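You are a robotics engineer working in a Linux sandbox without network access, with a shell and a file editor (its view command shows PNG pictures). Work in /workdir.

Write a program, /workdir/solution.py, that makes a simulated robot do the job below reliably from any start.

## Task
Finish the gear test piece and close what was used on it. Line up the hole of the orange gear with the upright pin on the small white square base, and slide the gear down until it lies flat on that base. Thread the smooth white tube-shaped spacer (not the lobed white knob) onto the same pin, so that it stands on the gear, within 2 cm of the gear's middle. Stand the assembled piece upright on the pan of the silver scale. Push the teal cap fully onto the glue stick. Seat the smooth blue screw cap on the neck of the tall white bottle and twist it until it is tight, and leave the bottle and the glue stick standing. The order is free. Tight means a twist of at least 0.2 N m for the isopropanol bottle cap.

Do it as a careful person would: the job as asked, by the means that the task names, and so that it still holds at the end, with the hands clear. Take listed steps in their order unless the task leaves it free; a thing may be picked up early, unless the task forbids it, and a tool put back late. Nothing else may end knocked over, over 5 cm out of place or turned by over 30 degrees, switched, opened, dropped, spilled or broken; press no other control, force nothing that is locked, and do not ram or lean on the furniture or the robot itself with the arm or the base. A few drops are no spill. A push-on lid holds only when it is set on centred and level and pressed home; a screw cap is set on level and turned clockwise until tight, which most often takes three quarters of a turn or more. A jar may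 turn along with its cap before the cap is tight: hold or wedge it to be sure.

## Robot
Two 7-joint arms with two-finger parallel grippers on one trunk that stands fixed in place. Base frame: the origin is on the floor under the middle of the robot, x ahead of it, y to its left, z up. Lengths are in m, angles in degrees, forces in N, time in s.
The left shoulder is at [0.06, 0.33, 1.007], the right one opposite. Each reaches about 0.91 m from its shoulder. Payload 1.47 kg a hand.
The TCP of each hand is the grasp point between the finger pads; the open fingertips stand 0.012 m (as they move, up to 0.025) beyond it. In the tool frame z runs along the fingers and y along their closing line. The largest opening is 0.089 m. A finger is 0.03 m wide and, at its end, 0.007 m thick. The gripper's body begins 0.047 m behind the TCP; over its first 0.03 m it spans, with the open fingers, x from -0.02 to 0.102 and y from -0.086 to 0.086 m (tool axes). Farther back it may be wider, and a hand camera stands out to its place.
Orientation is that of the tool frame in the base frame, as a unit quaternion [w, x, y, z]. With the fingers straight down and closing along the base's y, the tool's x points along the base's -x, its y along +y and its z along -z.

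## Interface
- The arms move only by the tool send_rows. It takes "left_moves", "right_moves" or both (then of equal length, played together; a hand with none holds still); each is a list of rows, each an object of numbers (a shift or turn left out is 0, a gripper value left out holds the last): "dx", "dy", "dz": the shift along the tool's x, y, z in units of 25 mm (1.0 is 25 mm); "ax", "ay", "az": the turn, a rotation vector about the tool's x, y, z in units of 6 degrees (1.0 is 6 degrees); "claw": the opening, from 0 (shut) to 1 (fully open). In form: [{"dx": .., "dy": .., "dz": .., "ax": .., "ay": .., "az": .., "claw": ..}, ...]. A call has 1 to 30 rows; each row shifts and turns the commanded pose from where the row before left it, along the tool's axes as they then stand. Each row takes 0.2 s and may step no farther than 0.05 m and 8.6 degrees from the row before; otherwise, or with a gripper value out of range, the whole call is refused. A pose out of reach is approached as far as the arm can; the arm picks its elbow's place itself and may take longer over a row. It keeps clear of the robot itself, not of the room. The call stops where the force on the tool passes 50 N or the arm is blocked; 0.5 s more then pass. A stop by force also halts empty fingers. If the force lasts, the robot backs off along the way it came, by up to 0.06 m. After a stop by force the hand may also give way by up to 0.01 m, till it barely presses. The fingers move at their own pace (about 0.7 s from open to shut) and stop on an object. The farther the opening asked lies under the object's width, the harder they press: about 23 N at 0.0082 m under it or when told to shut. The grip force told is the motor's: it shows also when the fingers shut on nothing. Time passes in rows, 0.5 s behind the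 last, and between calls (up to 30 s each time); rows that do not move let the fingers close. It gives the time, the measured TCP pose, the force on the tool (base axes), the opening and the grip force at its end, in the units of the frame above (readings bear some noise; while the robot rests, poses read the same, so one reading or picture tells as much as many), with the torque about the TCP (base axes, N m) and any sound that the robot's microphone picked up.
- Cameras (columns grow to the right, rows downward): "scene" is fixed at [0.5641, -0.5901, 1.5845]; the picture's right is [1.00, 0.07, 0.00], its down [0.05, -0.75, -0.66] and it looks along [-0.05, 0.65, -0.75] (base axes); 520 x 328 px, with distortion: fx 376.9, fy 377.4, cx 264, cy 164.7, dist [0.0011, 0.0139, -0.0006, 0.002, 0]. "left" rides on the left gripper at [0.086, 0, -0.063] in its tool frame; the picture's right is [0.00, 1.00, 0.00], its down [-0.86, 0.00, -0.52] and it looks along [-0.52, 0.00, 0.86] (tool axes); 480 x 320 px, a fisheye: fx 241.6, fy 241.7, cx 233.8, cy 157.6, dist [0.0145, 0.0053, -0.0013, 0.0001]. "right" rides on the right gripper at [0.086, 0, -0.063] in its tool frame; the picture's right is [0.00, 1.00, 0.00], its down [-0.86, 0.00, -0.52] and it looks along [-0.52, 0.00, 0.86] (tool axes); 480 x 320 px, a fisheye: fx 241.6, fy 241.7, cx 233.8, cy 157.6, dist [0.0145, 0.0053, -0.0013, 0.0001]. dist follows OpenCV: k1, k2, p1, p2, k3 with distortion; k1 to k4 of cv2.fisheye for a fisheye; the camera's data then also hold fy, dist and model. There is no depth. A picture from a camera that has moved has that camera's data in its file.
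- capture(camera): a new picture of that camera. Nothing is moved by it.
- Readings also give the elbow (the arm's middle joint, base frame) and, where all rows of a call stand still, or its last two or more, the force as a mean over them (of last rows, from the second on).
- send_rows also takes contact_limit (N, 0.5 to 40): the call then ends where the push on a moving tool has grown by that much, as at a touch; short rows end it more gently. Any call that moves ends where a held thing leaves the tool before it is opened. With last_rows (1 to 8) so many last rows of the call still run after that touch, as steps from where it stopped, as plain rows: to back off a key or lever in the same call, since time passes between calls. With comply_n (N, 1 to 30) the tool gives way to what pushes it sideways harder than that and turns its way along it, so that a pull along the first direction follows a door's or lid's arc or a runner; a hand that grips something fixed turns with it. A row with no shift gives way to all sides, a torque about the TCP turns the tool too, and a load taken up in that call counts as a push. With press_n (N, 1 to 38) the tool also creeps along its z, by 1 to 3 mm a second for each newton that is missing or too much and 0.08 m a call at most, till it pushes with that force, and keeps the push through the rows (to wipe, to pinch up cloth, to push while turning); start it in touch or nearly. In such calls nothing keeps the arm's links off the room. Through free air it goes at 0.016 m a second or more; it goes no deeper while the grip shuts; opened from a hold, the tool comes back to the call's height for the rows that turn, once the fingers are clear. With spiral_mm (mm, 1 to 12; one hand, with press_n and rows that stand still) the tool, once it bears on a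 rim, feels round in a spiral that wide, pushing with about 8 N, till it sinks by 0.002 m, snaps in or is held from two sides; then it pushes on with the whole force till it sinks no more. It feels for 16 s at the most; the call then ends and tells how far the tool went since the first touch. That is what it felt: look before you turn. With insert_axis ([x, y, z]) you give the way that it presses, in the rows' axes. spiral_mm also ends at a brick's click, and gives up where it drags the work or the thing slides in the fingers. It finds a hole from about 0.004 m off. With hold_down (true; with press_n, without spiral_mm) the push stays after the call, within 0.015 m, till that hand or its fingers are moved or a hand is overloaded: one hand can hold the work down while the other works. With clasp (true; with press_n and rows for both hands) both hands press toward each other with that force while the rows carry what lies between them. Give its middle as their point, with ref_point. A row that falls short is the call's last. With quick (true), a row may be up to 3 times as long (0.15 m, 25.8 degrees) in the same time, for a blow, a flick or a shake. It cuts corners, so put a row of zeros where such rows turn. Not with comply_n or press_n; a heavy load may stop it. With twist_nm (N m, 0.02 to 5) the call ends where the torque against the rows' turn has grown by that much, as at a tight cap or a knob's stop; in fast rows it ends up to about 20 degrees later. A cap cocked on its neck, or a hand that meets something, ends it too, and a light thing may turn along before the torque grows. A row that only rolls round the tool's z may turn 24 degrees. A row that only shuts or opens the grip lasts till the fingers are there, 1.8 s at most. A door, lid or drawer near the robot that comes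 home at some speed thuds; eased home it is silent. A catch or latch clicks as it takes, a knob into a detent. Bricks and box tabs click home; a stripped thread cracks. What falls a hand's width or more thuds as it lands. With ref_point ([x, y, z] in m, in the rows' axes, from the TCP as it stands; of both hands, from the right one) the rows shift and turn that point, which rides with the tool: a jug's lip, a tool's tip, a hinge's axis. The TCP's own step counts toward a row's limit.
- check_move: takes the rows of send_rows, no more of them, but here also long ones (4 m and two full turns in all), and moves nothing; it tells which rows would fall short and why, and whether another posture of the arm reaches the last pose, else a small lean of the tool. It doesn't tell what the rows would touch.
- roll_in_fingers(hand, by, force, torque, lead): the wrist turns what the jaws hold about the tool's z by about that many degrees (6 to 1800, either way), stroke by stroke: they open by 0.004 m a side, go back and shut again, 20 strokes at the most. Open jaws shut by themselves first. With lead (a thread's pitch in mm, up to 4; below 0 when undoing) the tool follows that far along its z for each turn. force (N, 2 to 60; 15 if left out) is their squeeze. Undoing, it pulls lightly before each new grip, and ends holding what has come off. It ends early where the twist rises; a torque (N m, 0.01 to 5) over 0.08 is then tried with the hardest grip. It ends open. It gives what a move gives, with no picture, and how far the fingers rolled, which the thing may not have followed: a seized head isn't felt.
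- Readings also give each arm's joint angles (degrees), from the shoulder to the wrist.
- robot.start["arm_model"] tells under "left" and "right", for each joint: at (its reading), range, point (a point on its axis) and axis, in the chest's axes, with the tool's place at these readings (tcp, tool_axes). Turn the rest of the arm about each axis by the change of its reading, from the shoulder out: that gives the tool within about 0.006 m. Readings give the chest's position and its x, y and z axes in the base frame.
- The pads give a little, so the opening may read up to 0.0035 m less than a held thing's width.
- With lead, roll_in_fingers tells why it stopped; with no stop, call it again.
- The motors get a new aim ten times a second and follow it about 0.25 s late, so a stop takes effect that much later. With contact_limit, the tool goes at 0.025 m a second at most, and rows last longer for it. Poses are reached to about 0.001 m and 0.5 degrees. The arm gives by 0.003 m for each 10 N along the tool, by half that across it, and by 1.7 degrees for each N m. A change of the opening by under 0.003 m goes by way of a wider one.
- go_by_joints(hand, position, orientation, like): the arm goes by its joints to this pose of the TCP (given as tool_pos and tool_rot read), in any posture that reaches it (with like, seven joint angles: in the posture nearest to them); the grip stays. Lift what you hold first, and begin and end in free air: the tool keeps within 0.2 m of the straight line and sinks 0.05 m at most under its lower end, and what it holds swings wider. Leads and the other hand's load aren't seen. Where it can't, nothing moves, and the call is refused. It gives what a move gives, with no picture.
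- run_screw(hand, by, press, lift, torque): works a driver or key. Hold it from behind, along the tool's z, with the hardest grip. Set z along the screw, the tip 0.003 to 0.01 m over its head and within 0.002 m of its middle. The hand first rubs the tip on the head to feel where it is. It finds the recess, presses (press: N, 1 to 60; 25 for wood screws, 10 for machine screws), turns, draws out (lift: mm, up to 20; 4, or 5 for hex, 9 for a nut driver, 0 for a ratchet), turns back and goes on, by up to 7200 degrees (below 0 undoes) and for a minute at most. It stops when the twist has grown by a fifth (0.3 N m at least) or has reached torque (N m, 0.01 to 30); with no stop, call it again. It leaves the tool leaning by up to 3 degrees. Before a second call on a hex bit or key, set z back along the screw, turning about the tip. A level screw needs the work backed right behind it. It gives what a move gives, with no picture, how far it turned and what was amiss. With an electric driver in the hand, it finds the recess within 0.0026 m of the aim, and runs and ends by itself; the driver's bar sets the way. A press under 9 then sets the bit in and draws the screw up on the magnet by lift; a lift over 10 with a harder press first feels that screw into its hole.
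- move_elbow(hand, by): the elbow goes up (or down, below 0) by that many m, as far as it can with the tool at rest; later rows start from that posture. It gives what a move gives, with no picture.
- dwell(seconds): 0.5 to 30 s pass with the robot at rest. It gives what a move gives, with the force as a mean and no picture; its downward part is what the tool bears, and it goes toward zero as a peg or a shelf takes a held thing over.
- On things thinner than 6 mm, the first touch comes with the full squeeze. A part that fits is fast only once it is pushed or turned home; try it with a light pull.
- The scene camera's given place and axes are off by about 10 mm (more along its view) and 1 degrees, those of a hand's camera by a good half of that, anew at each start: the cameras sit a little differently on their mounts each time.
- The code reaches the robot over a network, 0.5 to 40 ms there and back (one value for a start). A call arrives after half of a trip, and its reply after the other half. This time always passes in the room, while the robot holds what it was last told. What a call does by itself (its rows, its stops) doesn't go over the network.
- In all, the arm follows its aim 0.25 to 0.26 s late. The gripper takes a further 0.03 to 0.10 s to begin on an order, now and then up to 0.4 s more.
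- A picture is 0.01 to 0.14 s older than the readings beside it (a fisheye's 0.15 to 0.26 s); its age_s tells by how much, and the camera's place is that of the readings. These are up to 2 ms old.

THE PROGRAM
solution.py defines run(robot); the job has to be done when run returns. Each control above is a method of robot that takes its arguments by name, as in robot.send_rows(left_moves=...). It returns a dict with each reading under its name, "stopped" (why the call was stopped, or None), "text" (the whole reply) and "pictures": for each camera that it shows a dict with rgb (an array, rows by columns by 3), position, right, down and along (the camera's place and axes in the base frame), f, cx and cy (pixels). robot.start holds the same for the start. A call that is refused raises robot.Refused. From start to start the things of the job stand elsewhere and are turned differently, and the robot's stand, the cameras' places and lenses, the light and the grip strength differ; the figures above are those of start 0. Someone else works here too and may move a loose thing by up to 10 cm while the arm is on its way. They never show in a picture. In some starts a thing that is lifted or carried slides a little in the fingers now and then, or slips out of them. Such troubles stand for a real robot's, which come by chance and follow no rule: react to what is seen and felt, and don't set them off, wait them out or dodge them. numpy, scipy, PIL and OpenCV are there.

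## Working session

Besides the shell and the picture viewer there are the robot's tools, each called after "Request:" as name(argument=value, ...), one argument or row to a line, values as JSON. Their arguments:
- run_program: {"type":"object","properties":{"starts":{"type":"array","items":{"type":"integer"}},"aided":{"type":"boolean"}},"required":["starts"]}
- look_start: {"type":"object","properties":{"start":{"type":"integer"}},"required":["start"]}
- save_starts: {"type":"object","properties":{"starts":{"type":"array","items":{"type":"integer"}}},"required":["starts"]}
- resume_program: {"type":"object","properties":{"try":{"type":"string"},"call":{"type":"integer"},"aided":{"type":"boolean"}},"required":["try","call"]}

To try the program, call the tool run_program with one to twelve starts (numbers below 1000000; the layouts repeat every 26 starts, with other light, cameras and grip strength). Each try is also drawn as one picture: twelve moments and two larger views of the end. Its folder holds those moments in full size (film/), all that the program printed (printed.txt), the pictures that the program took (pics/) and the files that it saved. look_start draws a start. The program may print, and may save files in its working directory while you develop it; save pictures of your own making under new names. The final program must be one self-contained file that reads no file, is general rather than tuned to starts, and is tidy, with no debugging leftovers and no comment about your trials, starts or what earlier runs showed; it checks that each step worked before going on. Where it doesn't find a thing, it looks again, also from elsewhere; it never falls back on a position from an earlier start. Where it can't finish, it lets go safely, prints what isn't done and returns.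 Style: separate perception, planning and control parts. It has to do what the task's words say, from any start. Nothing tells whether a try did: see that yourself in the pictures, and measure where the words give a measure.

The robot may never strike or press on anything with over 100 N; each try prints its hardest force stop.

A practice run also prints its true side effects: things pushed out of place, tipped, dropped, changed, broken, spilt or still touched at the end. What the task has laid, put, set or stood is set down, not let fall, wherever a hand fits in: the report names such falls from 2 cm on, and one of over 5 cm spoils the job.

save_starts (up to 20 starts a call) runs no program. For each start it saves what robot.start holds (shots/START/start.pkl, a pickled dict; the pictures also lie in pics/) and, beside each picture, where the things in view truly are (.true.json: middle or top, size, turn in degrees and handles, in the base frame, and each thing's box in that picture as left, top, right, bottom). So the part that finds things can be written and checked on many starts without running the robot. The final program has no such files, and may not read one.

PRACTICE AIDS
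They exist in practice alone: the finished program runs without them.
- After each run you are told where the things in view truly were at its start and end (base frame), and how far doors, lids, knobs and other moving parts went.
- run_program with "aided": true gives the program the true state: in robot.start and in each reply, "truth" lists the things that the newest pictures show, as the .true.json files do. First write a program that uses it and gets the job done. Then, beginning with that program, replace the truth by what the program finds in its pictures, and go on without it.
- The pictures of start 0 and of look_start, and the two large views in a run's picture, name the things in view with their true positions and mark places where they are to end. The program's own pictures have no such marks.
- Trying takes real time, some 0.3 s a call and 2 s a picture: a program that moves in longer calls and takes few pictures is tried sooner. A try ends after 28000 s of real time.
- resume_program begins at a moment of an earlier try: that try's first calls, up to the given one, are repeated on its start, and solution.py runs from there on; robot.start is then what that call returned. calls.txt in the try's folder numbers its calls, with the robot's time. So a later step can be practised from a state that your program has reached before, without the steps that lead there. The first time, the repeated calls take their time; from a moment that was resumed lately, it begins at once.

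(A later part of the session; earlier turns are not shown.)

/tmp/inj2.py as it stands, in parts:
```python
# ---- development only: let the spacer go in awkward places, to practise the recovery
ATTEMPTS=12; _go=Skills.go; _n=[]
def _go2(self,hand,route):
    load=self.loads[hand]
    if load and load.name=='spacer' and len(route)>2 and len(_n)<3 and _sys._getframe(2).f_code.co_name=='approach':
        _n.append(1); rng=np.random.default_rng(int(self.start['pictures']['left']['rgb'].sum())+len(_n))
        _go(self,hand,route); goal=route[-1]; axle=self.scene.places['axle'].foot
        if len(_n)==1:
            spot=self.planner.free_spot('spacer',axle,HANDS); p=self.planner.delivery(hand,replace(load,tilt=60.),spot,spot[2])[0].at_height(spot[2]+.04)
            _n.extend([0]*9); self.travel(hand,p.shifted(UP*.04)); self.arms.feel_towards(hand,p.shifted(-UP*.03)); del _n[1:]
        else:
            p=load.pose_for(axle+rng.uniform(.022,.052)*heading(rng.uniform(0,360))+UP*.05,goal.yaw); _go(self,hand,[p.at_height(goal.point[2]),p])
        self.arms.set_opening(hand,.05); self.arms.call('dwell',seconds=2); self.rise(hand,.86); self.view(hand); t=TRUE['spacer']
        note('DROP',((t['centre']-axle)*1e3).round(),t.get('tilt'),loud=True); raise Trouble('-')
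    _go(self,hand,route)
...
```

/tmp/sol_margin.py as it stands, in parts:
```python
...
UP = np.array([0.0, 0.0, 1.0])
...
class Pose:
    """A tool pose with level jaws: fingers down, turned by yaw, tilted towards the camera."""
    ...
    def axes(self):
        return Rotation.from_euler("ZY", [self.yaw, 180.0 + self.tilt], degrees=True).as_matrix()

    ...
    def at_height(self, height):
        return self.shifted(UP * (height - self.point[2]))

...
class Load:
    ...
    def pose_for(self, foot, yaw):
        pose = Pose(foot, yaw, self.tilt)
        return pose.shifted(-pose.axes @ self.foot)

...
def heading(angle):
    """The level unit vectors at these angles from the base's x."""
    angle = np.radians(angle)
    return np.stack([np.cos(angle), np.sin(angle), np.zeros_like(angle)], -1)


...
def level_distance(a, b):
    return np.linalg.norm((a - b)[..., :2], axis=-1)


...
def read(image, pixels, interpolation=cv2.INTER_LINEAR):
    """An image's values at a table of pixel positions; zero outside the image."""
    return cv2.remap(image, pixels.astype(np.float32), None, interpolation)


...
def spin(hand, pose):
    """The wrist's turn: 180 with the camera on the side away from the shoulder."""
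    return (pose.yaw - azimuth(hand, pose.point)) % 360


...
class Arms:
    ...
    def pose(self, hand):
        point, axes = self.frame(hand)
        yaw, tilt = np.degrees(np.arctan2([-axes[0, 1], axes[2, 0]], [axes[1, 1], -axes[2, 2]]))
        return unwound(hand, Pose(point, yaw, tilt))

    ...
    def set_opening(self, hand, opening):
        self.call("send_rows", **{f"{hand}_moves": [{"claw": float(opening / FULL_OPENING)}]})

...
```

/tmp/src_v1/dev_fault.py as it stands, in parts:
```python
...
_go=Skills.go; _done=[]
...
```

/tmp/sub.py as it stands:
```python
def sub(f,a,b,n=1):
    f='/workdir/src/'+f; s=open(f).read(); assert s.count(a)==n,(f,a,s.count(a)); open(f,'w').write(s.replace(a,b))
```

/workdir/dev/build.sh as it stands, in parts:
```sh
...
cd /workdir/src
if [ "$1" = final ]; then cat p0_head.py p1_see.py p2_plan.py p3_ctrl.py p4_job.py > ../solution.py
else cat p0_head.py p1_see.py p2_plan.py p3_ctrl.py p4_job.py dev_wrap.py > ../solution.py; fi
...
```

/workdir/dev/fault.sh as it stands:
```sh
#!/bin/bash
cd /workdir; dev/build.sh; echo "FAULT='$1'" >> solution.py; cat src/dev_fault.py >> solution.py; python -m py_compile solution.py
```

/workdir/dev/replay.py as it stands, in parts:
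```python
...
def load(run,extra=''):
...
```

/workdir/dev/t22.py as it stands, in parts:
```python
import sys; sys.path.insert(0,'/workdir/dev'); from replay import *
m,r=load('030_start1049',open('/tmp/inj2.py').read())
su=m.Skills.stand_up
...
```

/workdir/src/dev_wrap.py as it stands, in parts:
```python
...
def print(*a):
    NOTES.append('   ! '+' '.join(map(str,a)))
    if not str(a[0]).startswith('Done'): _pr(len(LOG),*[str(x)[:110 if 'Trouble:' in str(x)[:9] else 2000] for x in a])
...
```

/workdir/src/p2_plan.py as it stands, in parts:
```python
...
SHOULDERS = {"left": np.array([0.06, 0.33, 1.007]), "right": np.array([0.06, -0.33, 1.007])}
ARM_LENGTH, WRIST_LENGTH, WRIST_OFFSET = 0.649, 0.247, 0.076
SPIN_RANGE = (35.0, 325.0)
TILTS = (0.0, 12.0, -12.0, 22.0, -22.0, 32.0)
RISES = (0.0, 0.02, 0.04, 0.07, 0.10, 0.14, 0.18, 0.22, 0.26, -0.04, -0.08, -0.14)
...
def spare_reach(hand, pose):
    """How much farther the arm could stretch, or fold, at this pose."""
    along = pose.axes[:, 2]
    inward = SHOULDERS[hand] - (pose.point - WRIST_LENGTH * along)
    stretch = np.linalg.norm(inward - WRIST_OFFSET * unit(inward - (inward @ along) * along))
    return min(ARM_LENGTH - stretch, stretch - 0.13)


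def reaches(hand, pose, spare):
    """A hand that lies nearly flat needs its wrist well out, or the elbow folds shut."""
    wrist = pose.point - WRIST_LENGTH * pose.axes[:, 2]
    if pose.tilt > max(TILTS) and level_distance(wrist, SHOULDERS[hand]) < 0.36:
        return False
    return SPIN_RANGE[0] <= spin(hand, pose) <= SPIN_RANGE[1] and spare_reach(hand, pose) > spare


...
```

View /tmp/a.png

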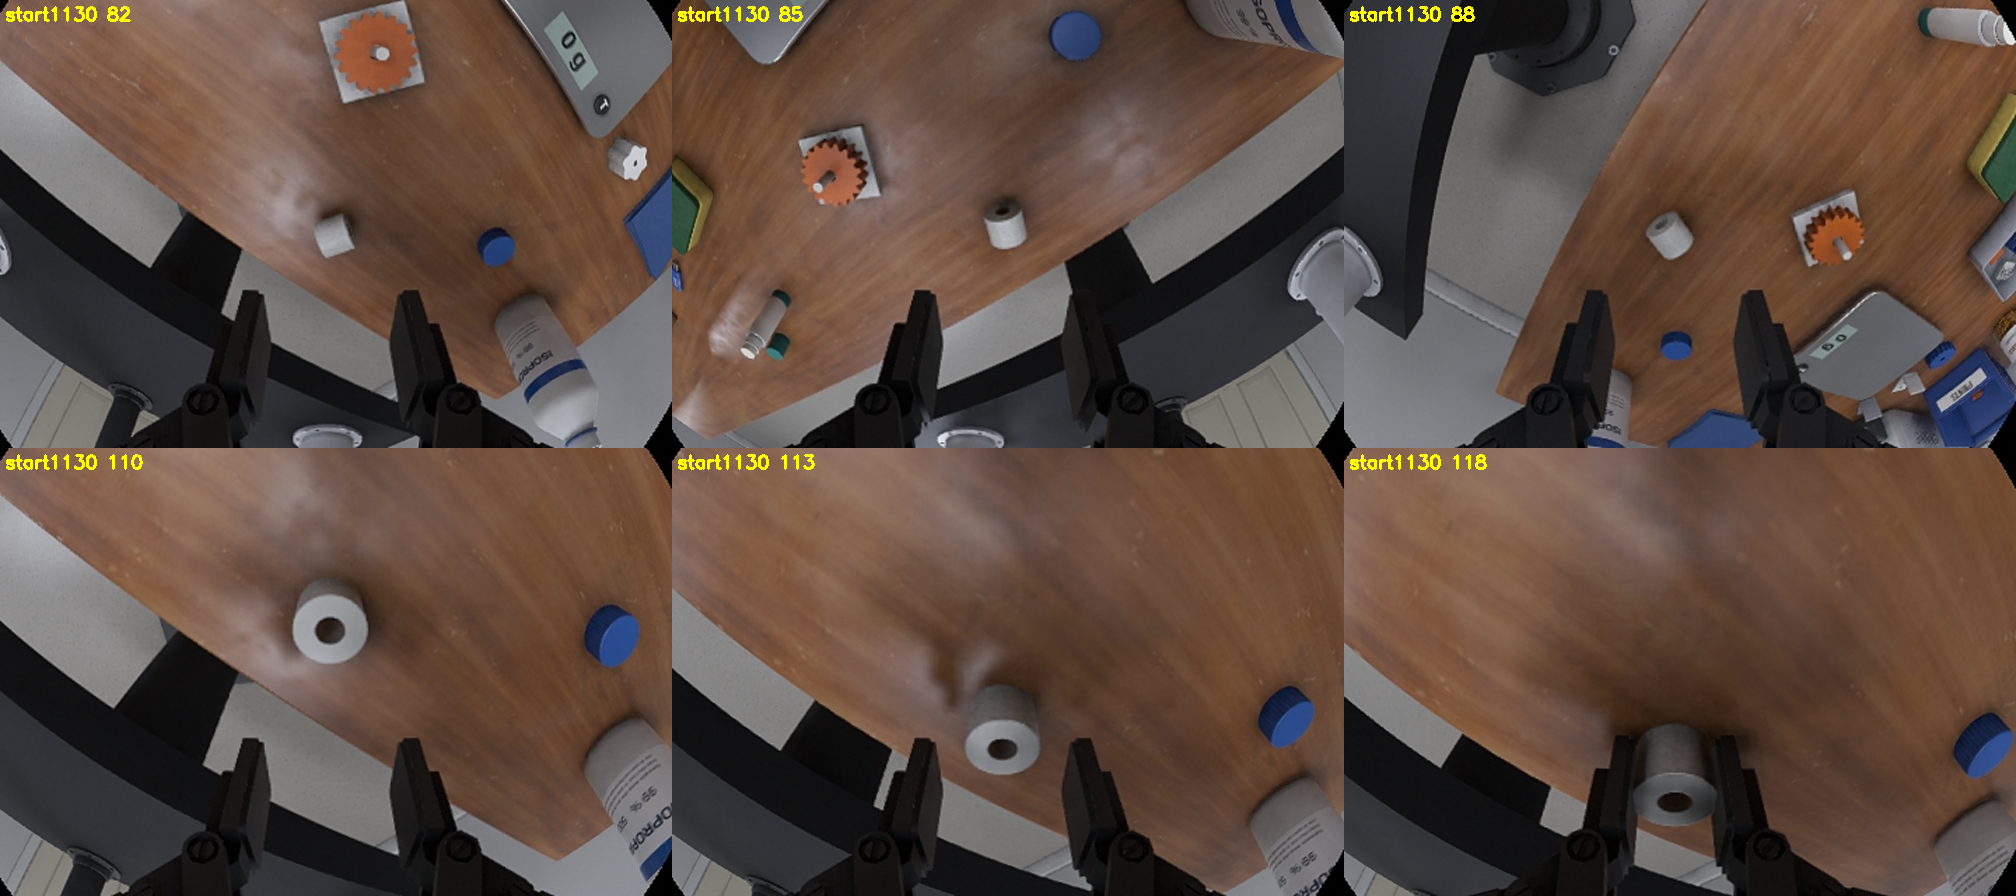

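```bash
cd /workdir; export OMP_NUM_THREADS=1; cat > /tmp/t41.py <<'E'
import sys,glob,pickle,numpy as np
sys.path.insert(0,'/workdir'); import solution as m
from scipy.spatial.transform import Rotation as R
rows=[]
for d in sorted(glob.glob('/workdir/runs/03[6-9]*')+glob.glob('/workdir/runs/040*')):
    s,l=pickle.load(open(d+'/log.pkl','rb'))
    for i,(n,k,r,st) in enumerate(l):
        if n!='send_rows' or 'travel' not in st and not r['stopped']: continue
        for h in m.HANDS:
            if h+'_moves' in k:
                ax=R.from_quat(np.roll(r[h+'_tool_rot'],-1)).as_matrix()
                yaw,tilt=np.degrees(np.arctan2([-ax[0,1],ax[2,0]],[ax[1,1],-ax[2,2]]))
                p=m.Pose(np.array(r[h+'_tool_pos']),yaw,tilt)
                if tilt>36 or 'block' in str(r['stopped']):
                    w=p.point-.247*ax[:,2]
                    rows.append((round(m.spin(h,p)),round(tilt),h[0],d[-4:],i+1,np.round(r[h+'_elbow'],2).tolist(),np.round(w,2).tolist(),np.round(r[h+'_joint angles']).astype(int).tolist(),str(r['stopped'] or '')[:25] if 'block' in str(r['stopped']) else ''))
rows.sort()
for r in rows:
    if abs(r[0]-180)>35 or r[5][2]<1.1 or r[-1]: print(*r)
print(len(rows))
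E
python /tmp/t41.py; ls /tmp/mg | wc -l
```

```text
37 58 l 1116 42 [0.31, 0.35, 1.17] [0.67, 0.29, 0.97] [-7, 46, 14, 82, 14, 105, -154] 
37 58 l 1116 46 [0.31, 0.35, 1.17] [0.67, 0.29, 0.96] [-8, 48, 16, 82, 13, 104, -154] 
39 45 l 1116 64 [0.26, 0.3, 1.23] [0.62, 0.27, 1.01] [9, 31, -4, 100, 21, 91, -161] 
41 45 l 1119 67 [0.23, 0.57, 1.01] [0.63, 0.44, 1.01] [114, -90, -88, 93, -47, 107, -104] 
41 45 l 1119 68 [0.23, 0.57, 0.99] [0.63, 0.44, 0.98] [114, -92, -90, 94, -50, 105, -106] 
41 45 l 1119 70 [0.23, 0.57, 0.99] [0.63, 0.43, 0.96] [116, -94, -91, 93, -51, 105, -106] 
43 58 l 1127 166 [0.27, 0.32, 1.21] [0.6, 0.42, 0.97] [9, 37, -22, 99, 32, 104, -168] 
47 58 l 1114 42 [0.26, 0.27, 1.22] [0.57, 0.44, 0.98] [25, 37, -43, 107, 39, 107, -175] 
53 58 r 1129 298 [0.24, -0.17, 1.18] [0.53, 0.04, 0.96] [42, 44, -4, 88, -29, 99, 152] 
53 58 r 1129 299 [0.24, -0.17, 1.18] [0.53, 0.04, 0.96] [42, 44, -4, 88, -29, 99, 152] 
54 49 r 1130 240 [0.35, -0.31, 1.05] [0.55, 0.04, 0.99] [175, -82, -94, 77, -86, 137, 172] stopped in row 30 (right 
54 58 l 1123 42 [0.27, 0.33, 1.22] [0.59, 0.41, 0.96] [5, 34, -16, 106, 35, 97, -163] 
55 56 r 1127 242 [0.36, -0.3, 1.02] [0.55, 0.04, 0.97] [175, -87, -91, 78, -93, 146, 174] stopped in row 3 (right h
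56 57 r 1127 241 [0.36, -0.3, 1.03] [0.55, 0.04, 0.97] [175, -86, -92, 78, -91, 146, 173] 
62 46 l 1116 41 [0.24, 0.35, 1.25] [0.59, 0.35, 1.01] [-10, 27, 10, 109, 28, 80, -147] 
63 46 l 1116 45 [0.24, 0.36, 1.24] [0.59, 0.35, 1.0] [-12, 28, 12, 110, 27, 78, -146] 
63 58 l 1116 44 [0.28, 0.39, 1.19] [0.65, 0.4, 0.98] [-17, 42, 13, 90, 30, 94, -144] 
63 58 l 1116 45 [0.28, 0.39, 1.19] [0.65, 0.4, 0.98] [-17, 42, 13, 90, 30, 94, -144] 
66 40 l 1116 63 [0.18, 0.32, 1.28] [0.56, 0.33, 1.09] [9, 13, -9, 115, 31, 82, -144] 
67 58 r 1113 123 [0.22, -0.08, 1.07] [0.63, -0.07, 0.97] [67, 74, -70, 81, 14, 87, 108] 
67 58 r 1113 124 [0.22, -0.08, 1.07] [0.63, -0.07, 0.97] [67, 74, -70, 82, 14, 87, 108] 
68 58 l 1129 219 [0.21, 0.46, 1.23] [0.52, 0.56, 0.96] [-49, 32, 25, 112, 28, 82, -145] 
74 45 l 1124 216 [0.09, 0.44, 1.28] [0.41, 0.47, 1.0] [81, -20, -101, 145, 19, 61, -139] 
75 45 l 1124 218 [0.12, 0.48, 1.26] [0.42, 0.47, 0.96] [93, -27, -114, 145, 13, 54, -137] 
76 58 r 1115 127 [0.18, -0.14, 1.2] [0.5, 0.03, 0.97] [64, 41, -30, 100, -29, 79, 135] 
87 45 l 1130 191 [0.09, 0.49, 1.25] [0.42, 0.46, 1.0] [83, -29, -100, 145, 15, 51, -125] 
87 45 l 1130 193 [0.12, 0.5, 1.24] [0.42, 0.46, 0.96] [92, -33, -110, 145, 12, 45, -126] 
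89 45 l 1123 78 [0.15, 0.34, 1.29] [0.43, 0.45, 1.0] [11, 7, -26, 141, 48, 66, -148] 
89 45 l 1123 80 [0.18, 0.33, 1.28] [0.43, 0.45, 0.96] [10, 14, -24, 140, 53, 64, -155] 
90 45 l 1131 95 [0.22, 0.32, 1.26] [0.54, 0.26, 1.0] [-1, 22, 13, 121, 44, 63, -137] 
90 45 l 1131 97 [0.24, 0.32, 1.25] [0.54, 0.26, 0.96] [0, 27, 13, 120, 44, 59, -140] 
90 58 l 1122 47 [0.23, 0.35, 1.25] [0.55, 0.37, 0.97] [-6, 25, 3, 119, 52, 76, -145] 
91 58 l 1130 165 [0.24, 0.31, 1.24] [0.46, 0.54, 0.96] [18, 30, -48, 124, 66, 92, -157] 
93 58 l 1116 72 [0.21, 0.36, 1.26] [0.5, 0.44, 0.96] [-12, 21, -1, 126, 55, 74, -149] 
93 58 l 1116 74 [0.23, 0.37, 1.24] [0.5, 0.44, 0.92] [-12, 27, 0, 125, 56, 71, -153] 
93 58 l 1116 99 [0.21, 0.37, 1.26] [0.5, 0.44, 0.96] [-16, 21, 4, 126, 54, 73, -148] 
93 58 l 1116 101 [0.23, 0.38, 1.25] [0.5, 0.45, 0.92] [-16, 27, 4, 125, 55, 70, -152] 
93 58 l 1116 128 [0.21, 0.37, 1.26] [0.5, 0.44, 0.96] [-19, 21, 7, 126, 53, 72, -147] 
93 58 l 1116 129 [0.21, 0.37, 1.26] [0.5, 0.44, 0.96] [-19, 21, 7, 126, 53, 72, -147] 
93 58 l 1116 131 [0.23, 0.38, 1.24] [0.5, 0.44, 0.92] [-19, 27, 8, 126, 54, 69, -151] 
93 58 l 1116 237 [0.2, 0.4, 1.26] [0.5, 0.44, 0.96] [-34, 22, 23, 127, 48, 68, -145] 
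93 58 l 1116 239 [0.22, 0.42, 1.24] [0.5, 0.44, 0.92] [-34, 29, 23, 126, 48, 64, -148] 
93 58 l 1116 260 [0.2, 0.41, 1.26] [0.5, 0.45, 0.96] [-37, 23, 26, 127, 48, 68, -144] 
94 38 l 1124 215 [0.04, 0.43, 1.28] [0.36, 0.46, 1.02] [52, -22, -71, 156, 22, 44, -124] 
94 42 l 1130 190 [0.08, 0.47, 1.27] [0.4, 0.46, 1.01] [76, -27, -93, 149, 20, 45, -122] 
94 57 l 1125 208 [0.19, 0.43, 1.25] [0.5, 0.54, 0.98] [-46, 26, 24, 120, 48, 68, -139] 
97 58 r 1127 71 [0.14, -0.19, 1.26] [0.3, 0.08, 0.97] [62, 22, -6, 122, -56, 71, 144] 
97 58 r 1131 258 [0.2, -0.24, 1.25] [0.43, -0.01, 0.97] [31, 25, 9, 119, -61, 76, 144] 
98 58 l 1124 165 [0.21, 0.29, 1.26] [0.42, 0.53, 0.97] [29, 25, -59, 134, 69, 89, -157] 
99 45 l 1120 68 [0.17, 0.34, 1.28] [0.42, 0.44, 0.96] [-2, 12, -10, 143, 59, 56, -150] 
100 45 l 1120 66 [0.14, 0.34, 1.29] [0.42, 0.44, 1.0] [-2, 5, -11, 143, 54, 60, -143] 
102 45 l 1116 105 [0.15, 0.37, 1.29] [0.45, 0.42, 1.0] [-43, 10, 36, 139, 52, 53, -137] 
102 45 l 1116 107 [0.18, 0.4, 1.27] [0.45, 0.42, 0.96] [-44, 18, 37, 139, 51, 46, -140] 
103 46 r 1115 126 [0.14, -0.21, 1.27] [0.42, -0.03, 1.01] [66, 20, -32, 126, -47, 52, 129] 
104 45 r 1120 139 [0.11, -0.29, 1.3] [0.33, -0.08, 1.0] [25, 3, 13, 146, -58, 56, 142] 
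104 45 r 1120 141 [0.15, -0.27, 1.29] [0.33, -0.08, 0.96] [25, 11, 12, 144, -63, 55, 149] 
106 51 l 1116 98 [0.17, 0.35, 1.28] [0.45, 0.43, 0.98] [-14, 12, 4, 137, 62, 60, -143] 
106 52 l 1116 259 [0.17, 0.38, 1.28] [0.45, 0.43, 0.98] [-36, 14, 27, 137, 58, 57, -141] 
108 58 r 1130 73 [0.09, -0.18, 1.27] [0.21, 0.09, 0.97] [88, 20, -22, 128, -63, 60, 141] 
108 58 r 1130 316 [0.11, -0.24, 1.28] [0.24, 0.02, 0.98] [64, 10, -5, 139, -65, 66, 146] 
108 58 r 1130 317 [0.12, -0.2, 1.27] [0.24, 0.02, 0.93] [67, 19, -9, 138, -67, 62, 153] 
108 58 r 1130 319 [0.13, -0.19, 1.26] [0.24, 0.02, 0.92] [67, 21, -9, 136, -67, 61, 154] 
109 45 r 1130 344 [0.11, -0.25, 1.29] [0.28, -0.01, 1.0] [68, 8, -18, 141, -61, 51, 138] 
109 45 r 1130 346 [0.12, -0.22, 1.28] [0.28, -0.01, 0.96] [72, 14, -23, 141, -63, 46, 143] 
109 58 r 1127 285 [0.16, -0.23, 1.27] [0.19, 0.05, 0.95] [32, 19, 36, 136, -74, 74, 152] 
109 58 r 1127 287 [0.18, -0.21, 1.25] [0.19, 0.05, 0.92] [34, 26, 34, 135, -79, 75, 157] 
110 37 l 1131 94 [0.17, 0.32, 1.28] [0.48, 0.25, 1.02] [0, 11, 17, 134, 53, 44, -125] 
110 45 r 1127 308 [0.11, -0.25, 1.29] [0.23, 0.02, 1.0] [63, 8, -5, 140, -63, 52, 138] 
111 45 l 1128 233 [0.13, 0.34, 1.3] [0.4, 0.43, 1.0] [4, 3, -14, 146, 64, 53, -140] 
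111 45 l 1128 235 [0.17, 0.34, 1.28] [0.41, 0.43, 0.96] [4, 10, -13, 145, 70, 52, -148] 
111 45 r 1127 310 [0.12, -0.22, 1.28] [0.23, 0.02, 0.96] [67, 14, -9, 139, -66, 48, 144] 
112 45 l 1121 70 [0.14, 0.32, 1.29] [0.42, 0.42, 1.0] [29, 6, -37, 144, 66, 55, -140] 
112 45 l 1121 72 [0.18, 0.3, 1.28] [0.42, 0.42, 0.96] [32, 14, -39, 143, 75, 57, -148] 
112 58 l 1131 69 [0.18, 0.29, 1.27] [0.47, 0.31, 0.97] [23, 16, -16, 135, 73, 68, -147] 
113 58 r 1128 294 [0.21, -0.3, 1.27] [0.37, -0.05, 0.97] [0, 21, 40, 132, -80, 74, 147] 
116 42 r 1130 343 [0.1, -0.27, 1.3] [0.27, -0.03, 1.01] [67, 4, -20, 145, -65, 45, 134] 
117 45 r 1129 321 [0.12, -0.28, 1.29] [0.31, -0.06, 1.0] [42, 5, -2, 144, -70, 48, 138] 
118 45 r 1129 323 [0.14, -0.26, 1.28] [0.31, -0.06, 0.96] [42, 12, -3, 143, -75, 46, 144] 
119 58 r 1131 281 [0.14, -0.24, 1.28] [0.31, -0.04, 0.95] [52, 14, -9, 139, -79, 57, 148] 
119 58 r 1131 304 [0.14, -0.24, 1.28] [0.32, -0.04, 0.95] [54, 14, -12, 139, -78, 56, 148] 
120 39 l 1116 277 [0.13, 0.29, 1.29] [0.43, 0.39, 1.02] [-115, -9, 113, 143, 72, 48, -131] 
120 48 r 1116 168 [-0.02, -0.06, 1.09] [0.22, 0.26, 0.99] [116, 68, -63, 91, 15, 34, 71] 
120 48 r 1116 169 [-0.02, -0.06, 1.09] [0.22, 0.26, 0.99] [116, 68, -63, 91, 15, 34, 71] 
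120 58 r 1131 283 [0.16, -0.22, 1.26] [0.31, -0.04, 0.92] [51, 21, -8, 138, -82, 55, 154] 
120 58 r 1131 306 [0.16, -0.21, 1.26] [0.31, -0.04, 0.92] [54, 21, -12, 137, -81, 54, 153] 
121 45 l 1122 71 [0.15, 0.33, 1.29] [0.44, 0.34, 1.0] [-7, 7, 14, 142, 72, 44, -135] 
121 58 r 1125 290 [0.15, -0.22, 1.27] [0.3, -0.06, 0.92] [53, 19, -11, 141, -83, 54, 155] 
122 45 l 1122 73 [0.18, 0.33, 1.28] [0.44, 0.34, 0.96] [-7, 14, 14, 140, 78, 41, -142] 
122 58 r 1125 288 [0.13, -0.25, 1.29] [0.3, -0.06, 0.96] [53, 11, -12, 144, -81, 56, 149] 
122 58 r 1127 257 [-0.1, -0.12, 1.14] [0.2, 0.01, 0.93] [-42, -60, 108, 148, -11, 13, 107] 
122 58 r 1127 259 [-0.1, -0.11, 1.13] [0.2, 0.01, 0.92] [-44, -61, 110, 148, -10, 12, 108] 
126 45 r 1130 93 [-0.08, -0.14, 1.19] [0.21, 0.01, 1.0] [140, 48, -77, 148, 9, 11, 74] 
126 45 r 1130 95 [-0.07, -0.12, 1.18] [0.21, 0.01, 0.96] [134, 51, -68, 147, 11, 6, 76] 
126 58 l 1125 74 [0.22, 0.41, 1.24] [0.47, 0.46, 0.93] [-37, 28, 27, 127, 82, 43, -145] 
126 58 l 1125 76 [0.23, 0.42, 1.24] [0.48, 0.46, 0.92] [-36, 30, 27, 126, 83, 42, -147] 
127 45 r 1127 96 [0.05, -0.17, 1.26] [0.29, -0.01, 1.0] [112, 27, -70, 140, -55, 20, 120] 
127 45 r 1127 98 [0.05, -0.14, 1.23] [0.29, -0.01, 0.96] [108, 35, -65, 139, -54, 13, 124] 
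128 41 l 1122 46 [0.13, 0.32, 1.3] [0.43, 0.34, 1.02] [2, 3, 5, 143, 74, 37, -127] 
128 58 r 1124 299 [0.15, -0.23, 1.27] [0.28, -0.0, 0.95] [45, 17, 5, 135, -92, 53, 146] 
128 58 r 1124 301 [0.17, -0.21, 1.26] [0.28, -0.0, 0.92] [45, 23, 4, 133, -95, 55, 152] 
129 45 r 1128 316 [0.16, -0.27, 1.28] [0.37, -0.07, 1.0] [30, 13, 2, 134, -80, 40, 131] 
129 45 r 1128 318 [0.18, -0.25, 1.27] [0.37, -0.07, 0.96] [30, 19, 2, 133, -87, 39, 139] 
129 58 r 1121 189 [0.2, -0.24, 1.25] [0.35, -0.05, 0.92] [33, 24, 5, 131, -97, 54, 151] 
130 58 l 1121 46 [0.19, 0.34, 1.28] [0.4, 0.5, 0.96] [7, 15, -26, 138, 96, 57, -145] 
130 58 r 1121 187 [0.18, -0.25, 1.27] [0.35, -0.05, 0.95] [32, 18, 6, 133, -93, 53, 145] 
132 58 l 1116 300 [-0.01, 0.62, 1.06] [0.32, 0.44, 0.96] [-113, 76, 67, 161, -67, 15, -46] 
132 58 l 1116 302 [0.01, 0.62, 1.05] [0.32, 0.44, 0.92] [-108, 77, 58, 157, -72, 11, -47] 
134 41 l 1116 71 [0.11, 0.33, 1.3] [0.39, 0.38, 1.02] [1, 0, 1, 148, 82, 33, -128] 
134 58 r 1112 199 [0.05, -0.31, 1.3] [0.16, -0.11, 0.96] [32, -9, 23, 166, -89, 51, 153] 
134 58 r 1112 201 [0.1, -0.28, 1.3] [0.16, -0.11, 0.92] [32, 4, 24, 163, -96, 57, 164] 
137 58 r 1118 208 [0.02, -0.05, 1.08] [0.36, 0.03, 0.95] [108, 70, -64, 123, 44, 0, 43] 
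137 58 r 1118 210 [0.02, -0.04, 1.06] [0.36, 0.03, 0.92] [106, 75, -60, 121, 45, -2, 45] 
137 58 r 1121 135 [0.17, -0.25, 1.27] [0.37, -0.07, 0.97] [40, 17, -7, 132, -100, 44, 144] 
138 59 r 1118 116 [0.17, -0.29, 1.28] [0.36, -0.11, 0.96] [14, 14, 14, 139, -104, 50, 147] 
139 58 r 1114 227 [0.06, -0.31, 1.3] [0.19, -0.13, 0.96] [33, -8, 12, 165, -99, 49, 154] 
139 58 r 1114 229 [0.12, -0.28, 1.3] [0.19, -0.13, 0.92] [33, 4, 13, 162, -106, 55, 165] 
142 58 l 1115 46 [0.12, 0.33, 1.3] [0.35, 0.4, 0.98] [14, 0, -17, 153, 107, 45, -149] 
145 58 r 1112 151 [-0.09, -0.09, 1.09] [0.22, -0.13, 0.97] [-48, -75, 86, 164, -58, -25, 133] 
147 58 r 1116 318 [-0.04, -0.06, 1.06] [0.26, -0.15, 0.97] [121, 79, -92, 161, -54, -31, 131] 
178 37 r 1116 346 [0.08, -0.3, 1.3] [0.27, -0.26, 1.03] [-21, -5, 38, 174, -5, -27, 8] stopped in row 16 (right 
178 58 r 1114 162 [0.04, -0.62, 1.04] [0.2, -0.27, 0.96] [75, -81, -110, 174, -165, 50, 77] 
181 58 r 1115 157 [0.18, -0.34, 1.28] [0.24, -0.27, 1.0] [-22, 15, 40, 174, 3, -64, -11] stopped in row 4 (right h
181 58 r 1126 82 [0.34, -0.41, 1.07] [0.37, -0.13, 0.97] [-26, 76, 78, 133, 30, -65, -84] 
182 58 r 1111 244 [0.17, -0.34, 1.28] [0.24, -0.28, 1.0] [-21, 13, 37, 176, 0, -64, -9] stopped in row 4 (right h
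183 58 r 1113 189 [0.15, -0.33, 1.29] [0.23, -0.29, 1.01] [-20, 9, 33, 178, -4, -63, -6] stopped in row 4 (right h
221 58 r 1116 407 [-0.04, -0.56, 1.16] [0.25, -0.44, 0.96] [55, -58, -90, 177, 25, -2, -112] 
221 58 r 1116 409 [-0.01, -0.6, 1.12] [0.25, -0.44, 0.92] [65, -64, -106, 174, 22, -9, -120] 
222 58 r 1114 199 [0.03, -0.58, 1.16] [0.28, -0.4, 0.96] [72, -58, -85, 171, 50, -2, -128] 
222 58 r 1114 201 [0.06, -0.61, 1.11] [0.28, -0.4, 0.92] [80, -68, -100, 169, 44, -11, -136] 
222 58 r 1116 379 [-0.12, -0.57, 1.05] [0.24, -0.45, 0.96] [45, -76, -119, 171, -79, 19, -44] 
222 58 r 1116 381 [-0.09, -0.58, 1.03] [0.24, -0.45, 0.92] [52, -78, -130, 166, -89, 14, -42] 
227 58 r 1112 176 [0.07, -0.37, 1.3] [0.29, -0.4, 0.96] [35, -11, -41, 166, 86, 49, -153] 
227 58 r 1112 178 [0.13, -0.32, 1.29] [0.29, -0.4, 0.92] [36, 5, -42, 163, 96, 59, -163] 
230 45 r 1119 146 [0.15, -0.25, 1.28] [0.45, -0.26, 1.0] [-118, -16, 135, 136, 88, 48, -133] 
230 45 r 1119 148 [0.17, -0.22, 1.26] [0.45, -0.26, 0.96] [-121, -23, 138, 135, 94, 52, -139] 
231 58 r 1122 181 [0.17, -0.59, 1.08] [0.45, -0.37, 0.96] [-77, 71, 70, 141, -39, 9, -59] 
232 58 r 1121 163 [0.19, -0.57, 1.12] [0.47, -0.37, 0.96] [-72, 64, 72, 140, -6, 7, -84] 
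232 58 r 1121 165 [0.2, -0.57, 1.1] [0.47, -0.37, 0.92] [-69, 69, 66, 138, -8, 4, -87] 
232 58 r 1122 157 [0.17, -0.6, 1.08] [0.46, -0.38, 0.96] [-78, 72, 70, 139, -39, 11, -59] 
232 58 r 1122 183 [0.19, -0.6, 1.07] [0.46, -0.37, 0.92] [-74, 74, 64, 138, -40, 7, -62] 
233 47 l 1112 44 [0.21, 0.22, 1.24] [0.26, 0.15, 0.97] [31, 28, 20, 150, 95, -56, -4] 
233 58 r 1122 159 [0.18, -0.6, 1.06] [0.46, -0.38, 0.92] [-75, 76, 64, 137, -41, 9, -62] 
238 58 r 1119 120 [0.23, -0.51, 1.16] [0.48, -0.28, 0.96] [-58, 54, 74, 138, 23, 17, -108] 
238 58 r 1124 275 [0.26, -0.49, 1.17] [0.5, -0.25, 0.96] [-50, 53, 71, 132, 26, 20, -109] 
239 58 r 1120 115 [0.18, -0.35, 1.28] [0.44, -0.42, 0.96] [-9, 13, 2, 138, 81, 58, -146] 
243 45 l 1129 141 [-0.11, 0.14, 1.17] [0.21, -0.03, 1.0] [-36, -55, 102, 146, 21, 22, 73] 
243 45 l 1129 143 [-0.09, 0.12, 1.16] [0.21, -0.02, 0.96] [-42, -56, 110, 145, 23, 17, 75] 
243 45 r 1125 316 [0.18, -0.23, 1.26] [0.43, -0.38, 0.96] [58, 24, -61, 142, 86, 65, -148] 
243 58 l 1128 179 [0.16, 0.27, 1.28] [0.36, 0.07, 0.97] [28, 13, 7, 138, -77, 62, 146] 
243 58 l 1128 180 [0.16, 0.27, 1.28] [0.36, 0.08, 0.97] [28, 13, 7, 138, -77, 62, 146] 
244 45 r 1125 314 [0.15, -0.26, 1.28] [0.43, -0.38, 1.0] [66, 15, -69, 142, 77, 61, -141] 
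244 58 r 1130 314 [-0.01, -0.55, 1.19] [0.39, -0.49, 1.1] [59, -53, -74, 149, 10, 39, -89] 
245 45 l 1128 101 [0.13, 0.26, 1.29] [0.28, 0.05, 0.96] [46, 10, -2, 145, -72, 47, 145] 
245 58 r 1114 110 [0.15, -0.33, 1.29] [0.4, -0.39, 0.97] [6, 7, -11, 147, 73, 64, -150] 
245 58 r 1130 249 [-0.01, -0.55, 1.19] [0.39, -0.49, 1.1] [60, -53, -75, 148, 10, 40, -89] 
245 58 r 1130 251 [-0.01, -0.55, 1.19] [0.39, -0.49, 1.09] [60, -53, -76, 148, 10, 39, -89] 
245 58 r 1130 254 [-0.01, -0.55, 1.19] [0.39, -0.49, 1.1] [60, -53, -75, 148, 10, 40, -89] 
245 58 r 1130 261 [-0.01, -0.55, 1.2] [0.39, -0.49, 1.1] [60, -53, -75, 148, 10, 39, -89] 
245 58 r 1130 271 [-0.01, -0.55, 1.19] [0.39, -0.49, 1.09] [60, -53, -76, 148, 10, 40, -89] 
245 58 r 1130 276 [-0.01, -0.55, 1.2] [0.39, -0.49, 1.1] [60, -53, -75, 148, 10, 40, -89] 
245 58 r 1130 279 [-0.01, -0.55, 1.19] [0.39, -0.49, 1.1] [60, -53, -75, 148, 10, 40, -89] 
245 58 r 1130 282 [-0.01, -0.56, 1.19] [0.39, -0.49, 1.09] [60, -53, -76, 148, 10, 39, -89] 
245 58 r 1130 289 [-0.01, -0.55, 1.19] [0.39, -0.49, 1.1] [60, -53, -75, 148, 10, 39, -89] 
245 58 r 1130 300 [-0.01, -0.55, 1.19] [0.39, -0.49, 1.1] [60, -53, -75, 148, 10, 40, -89] 
245 58 r 1130 304 [-0.01, -0.55, 1.19] [0.39, -0.49, 1.1] [59, -53, -75, 148, 10, 40, -89] 
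245 58 r 1130 308 [-0.0, -0.55, 1.19] [0.39, -0.49, 1.09] [61, -53, -76, 147, 10, 40, -90] 
245 59 r 1130 268 [-0.01, -0.55, 1.19] [0.39, -0.49, 1.09] [60, -54, -75, 148, 10, 39, -89] 
246 45 l 1126 106 [0.1, 0.11, 1.2] [0.39, -0.1, 1.0] [89, 41, -47, 110, -28, 35, 104] 
246 45 l 1126 108 [0.11, 0.09, 1.19] [0.39, -0.11, 0.96] [87, 46, -45, 109, -27, 32, 107] 
246 45 l 1128 99 [0.11, 0.28, 1.3] [0.28, 0.05, 1.0] [46, 4, -2, 146, -67, 50, 138] 
246 45 r 1116 189 [0.15, -0.33, 1.29] [0.44, -0.41, 1.0] [8, 8, -13, 141, 67, 52, -138] 
246 58 r 1130 294 [-0.01, -0.55, 1.2] [0.39, -0.49, 1.1] [60, -53, -75, 147, 10, 40, -89] 
247 42 r 1124 89 [0.11, -0.31, 1.3] [0.41, -0.27, 1.01] [37, 1, -19, 148, 63, 49, -136] 
247 43 l 1112 91 [-0.01, 0.29, 1.29] [0.25, 0.13, 1.01] [-8, -21, 46, 165, -46, 42, 130] 
247 45 r 1116 191 [0.18, -0.32, 1.28] [0.44, -0.4, 0.96] [8, 14, -12, 140, 72, 50, -144] 
250 58 r 1130 243 [-0.04, -0.54, 1.19] [0.38, -0.53, 1.13] [52, -55, -71, 144, 8, 50, -86] 
253 45 r 1124 92 [0.16, -0.28, 1.28] [0.42, -0.27, 0.96] [35, 12, -19, 144, 67, 55, -149] 
254 45 r 1124 90 [0.13, -0.3, 1.3] [0.43, -0.27, 1.0] [36, 5, -20, 144, 60, 56, -141] 
255 45 l 1129 240 [-0.06, 0.09, 1.13] [0.33, 0.08, 1.0] [-52, -63, 98, 150, 31, 38, 77] 
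255 45 l 1129 242 [-0.05, 0.08, 1.13] [0.32, 0.08, 0.96] [-56, -63, 106, 149, 34, 33, 79] 
257 45 l 1127 191 [0.12, 0.29, 1.3] [0.33, 0.07, 1.0] [13, 5, 26, 144, -58, 59, 143] 
257 45 l 1127 193 [0.16, 0.28, 1.28] [0.33, 0.07, 0.96] [14, 12, 24, 144, -64, 57, 150] 
259 58 l 1112 45 [0.26, 0.19, 1.18] [0.32, 0.08, 0.93] [32, 46, 17, 124, 116, -74, -6] 
259 58 r 1124 67 [0.17, -0.31, 1.29] [0.45, -0.32, 0.96] [20, 12, -15, 140, 62, 72, -152] 
260 58 l 1112 47 [0.26, 0.18, 1.17] [0.32, 0.08, 0.92] [33, 48, 16, 123, 115, -73, -5] 
262 37 l 1112 82 [0.04, 0.22, 1.28] [0.34, 0.12, 1.02] [-49, -21, 82, 152, -24, 41, 120] 
262 58 r 1127 245 [0.01, -0.56, 1.2] [0.42, -0.49, 1.13] [63, -53, -74, 138, 9, 63, -94] 
268 58 r 1125 266 [0.28, -0.38, 1.21] [0.63, -0.35, 0.97] [-18, 38, 21, 100, 44, 72, -132] 
268 58 r 1125 267 [0.28, -0.38, 1.21] [0.63, -0.35, 0.97] [-18, 38, 21, 100, 44, 72, -132] 
269 58 r 1116 166 [0.24, -0.33, 1.24] [0.56, -0.4, 0.97] [5, 28, -13, 115, 58, 81, -147] 
270 58 r 1116 167 [0.24, -0.33, 1.24] [0.56, -0.4, 0.97] [4, 28, -13, 115, 57, 81, -147] 
270 58 r 1122 131 [0.28, -0.38, 1.21] [0.62, -0.42, 0.96] [-15, 37, 8, 101, 50, 76, -138] 
270 58 r 1122 132 [0.28, -0.38, 1.21] [0.62, -0.42, 0.96] [-15, 37, 8, 101, 50, 76, -138] 
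273 45 l 1126 753 [0.07, 0.22, 1.28] [0.35, 0.08, 1.0] [109, 16, -73, 144, -31, 56, 138] 
273 45 l 1131 202 [0.14, 0.3, 1.3] [0.36, 0.08, 1.0] [-6, 7, 43, 142, -48, 68, 150] 
273 45 l 1131 204 [0.18, 0.3, 1.28] [0.36, 0.08, 0.96] [-4, 16, 40, 141, -55, 68, 158] 
273 58 r 1129 103 [0.26, -0.27, 1.22] [0.57, -0.12, 0.96] [14, 35, 11, 105, 47, 77, -140] 
274 45 l 1126 755 [0.08, 0.18, 1.26] [0.36, 0.08, 0.96] [100, 25, -63, 144, -24, 48, 135] 
274 58 l 1120 45 [0.23, 0.26, 1.24] [0.55, 0.18, 0.97] [27, 29, -13, 113, -46, 76, 143] 
274 58 l 1120 46 [0.23, 0.26, 1.24] [0.55, 0.18, 0.97] [27, 29, -13, 113, -46, 76, 143] 
278 58 r 1126 803 [0.34, -0.33, 1.12] [0.74, -0.36, 0.99] [1, 58, -8, 60, 56, 97, -129] 
283 45 l 1112 83 [0.06, 0.17, 1.26] [0.39, 0.08, 1.0] [-73, -29, 107, 139, -12, 58, 128] 
283 45 l 1112 85 [0.08, 0.14, 1.24] [0.39, 0.08, 0.96] [-81, -34, 116, 138, -8, 52, 129] 
291 45 l 1118 62 [0.18, 0.13, 1.19] [0.48, -0.11, 1.0] [66, 42, -26, 91, -21, 77, 132] 
291 45 l 1118 64 [0.19, 0.11, 1.17] [0.48, -0.11, 0.96] [65, 47, -25, 90, -20, 74, 133] 
299 58 l 1118 41 [0.25, 0.23, 1.22] [0.54, 0.06, 0.96] [27, 35, 2, 102, -35, 94, 154] 
309 58 l 1131 176 [0.29, 0.27, 1.19] [0.63, 0.21, 0.96] [15, 41, -3, 91, -28, 99, 154] 
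309 58 l 1131 177 [0.28, 0.27, 1.19] [0.63, 0.21, 0.96] [15, 41, -3, 91, -28, 99, 154] 
311 45 r 1124 317 [0.3, -0.27, 1.17] [0.67, -0.15, 1.01] [11, 46, 8, 77, 21, 94, -147] 
311 58 l 1119 42 [0.23, 0.15, 1.18] [0.6, 0.17, 0.97] [54, 48, -46, 99, -4, 92, 137] 
312 58 l 1126 729 [0.2, 0.14, 1.19] [0.56, 0.11, 0.96] [63, 45, -47, 104, -4, 90, 139] 
312 58 l 1126 730 [0.2, 0.14, 1.19] [0.56, 0.11, 0.96] [63, 45, -47, 104, -4, 89, 139] 
315 58 l 1128 74 [0.21, 0.14, 1.18] [0.5, -0.07, 0.96] [55, 44, -17, 89, -18, 99, 151] 
244
0
```

```bash
cd /workdir; python - <<'E'
import sys; sys.path.insert(0,'/tmp')
from sub import sub
sub('p2_plan.py','''    """A hand that lies nearly flat needs its wrist well out, or the elbow folds shut."""
    wrist = pose.point - WRIST_LENGTH * pose.axes[:, 2]
    if pose.tilt > max(TILTS) and level_distance(wrist, SHOULDERS[hand]) < 0.36:
        return False
    return SPIN_RANGE[0] <= spin(hand, pose) <= SPIN_RANGE[1] and spare_reach(hand, pose) > spare
''','''    """A nearly flat hand must keep its wrist out and spin less, or the elbow folds or drops."""
    wrist, flat = pose.point - WRIST_LENGTH * pose.axes[:, 2], pose.tilt > max(TILTS)
    if flat and level_distance(wrist, SHOULDERS[hand]) < 0.36:
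        return False
    low, high = FLAT_SPIN_RANGE if flat else SPIN_RANGE
    return low <= spin(hand, pose) <= high and spare_reach(hand, pose) > spare
''')
sub('p2_plan.py','SPIN_RANGE = (35.0, 325.0)\n','SPIN_RANGE, FLAT_SPIN_RANGE = (35.0, 325.0), (75.0, 285.0)\n')
E
sleep 60; cat /tmp/mg0.log /tmp/mg1.log | head; ls /tmp/mg | wc -l; ps aux | grep margin | head -3
```

```text
4
agent     9456  0.0  0.0   4320  2644 ?        S    23:56   0:00 grep margin
```

```bash
cd /workdir; cat src/dev_fault.py; python - <<'E'
s=open('/tmp/inj2.py').read()
a=s.index("        if len(_n)==1:"); b=s.index("        self.arms.set_opening(hand,.05)")
s=s[:a]+"        p=load.pose_for(axle+rng.uniform(.022,.052)*heading(rng.uniform(0,360))+UP*.05,goal.yaw); _go(self,hand,[p.at_height(goal.point[2]),p])\n"+s[b:]
s=s.replace('len(_n)<3','len(_n)<2').replace('ATTEMPTS=12; ','')
open('/tmp/inj2.py','w').write(s)
E
dev/fault.sh axle
```

```text
# ---- development only: drop a load on purpose, to practise the recovery
_go=Skills.go; _done=[]
def _go2(self,hand,route):
    load=self.loads[hand]
    if load and load.name==FAULT and not _done and len(route)>2:
        rng=np.random.default_rng(int(abs(self.start['left_tool_pos'][0])*1e4)+int(self.start['pictures']['left']['rgb'].sum()))
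        P=[a.towards(b,s) for a,b in zip(route[:2],route[1:3]) for s in np.linspace(0,1,60)]
        if FAULT=='axle':
            d=rng.uniform(-.004,.048); k=next((i for i,p in enumerate(P) if self.scene.beside('scale',load.place_at(p).foot)<d),None)
        else: d=k=int(rng.uniform(10,119))
        if k is not None:
            _done.append(1); note('FAULT',d,loud=True)
            _go(self,hand,[route[0]]+([route[1]] if k>=60 else [])+[P[k]])
            self.arms.set_opening(hand,SHAPES[FAULT].grip_width+.008); raise Trouble('dropped on purpose')
    _go(self,hand,route)
Skills.go=_go2
_att=Job.attempt
def _att2(self,step,things): return _att(self,step,things) if FAULT in things else True
Job.attempt=_att2
2009 ../solution.py
```

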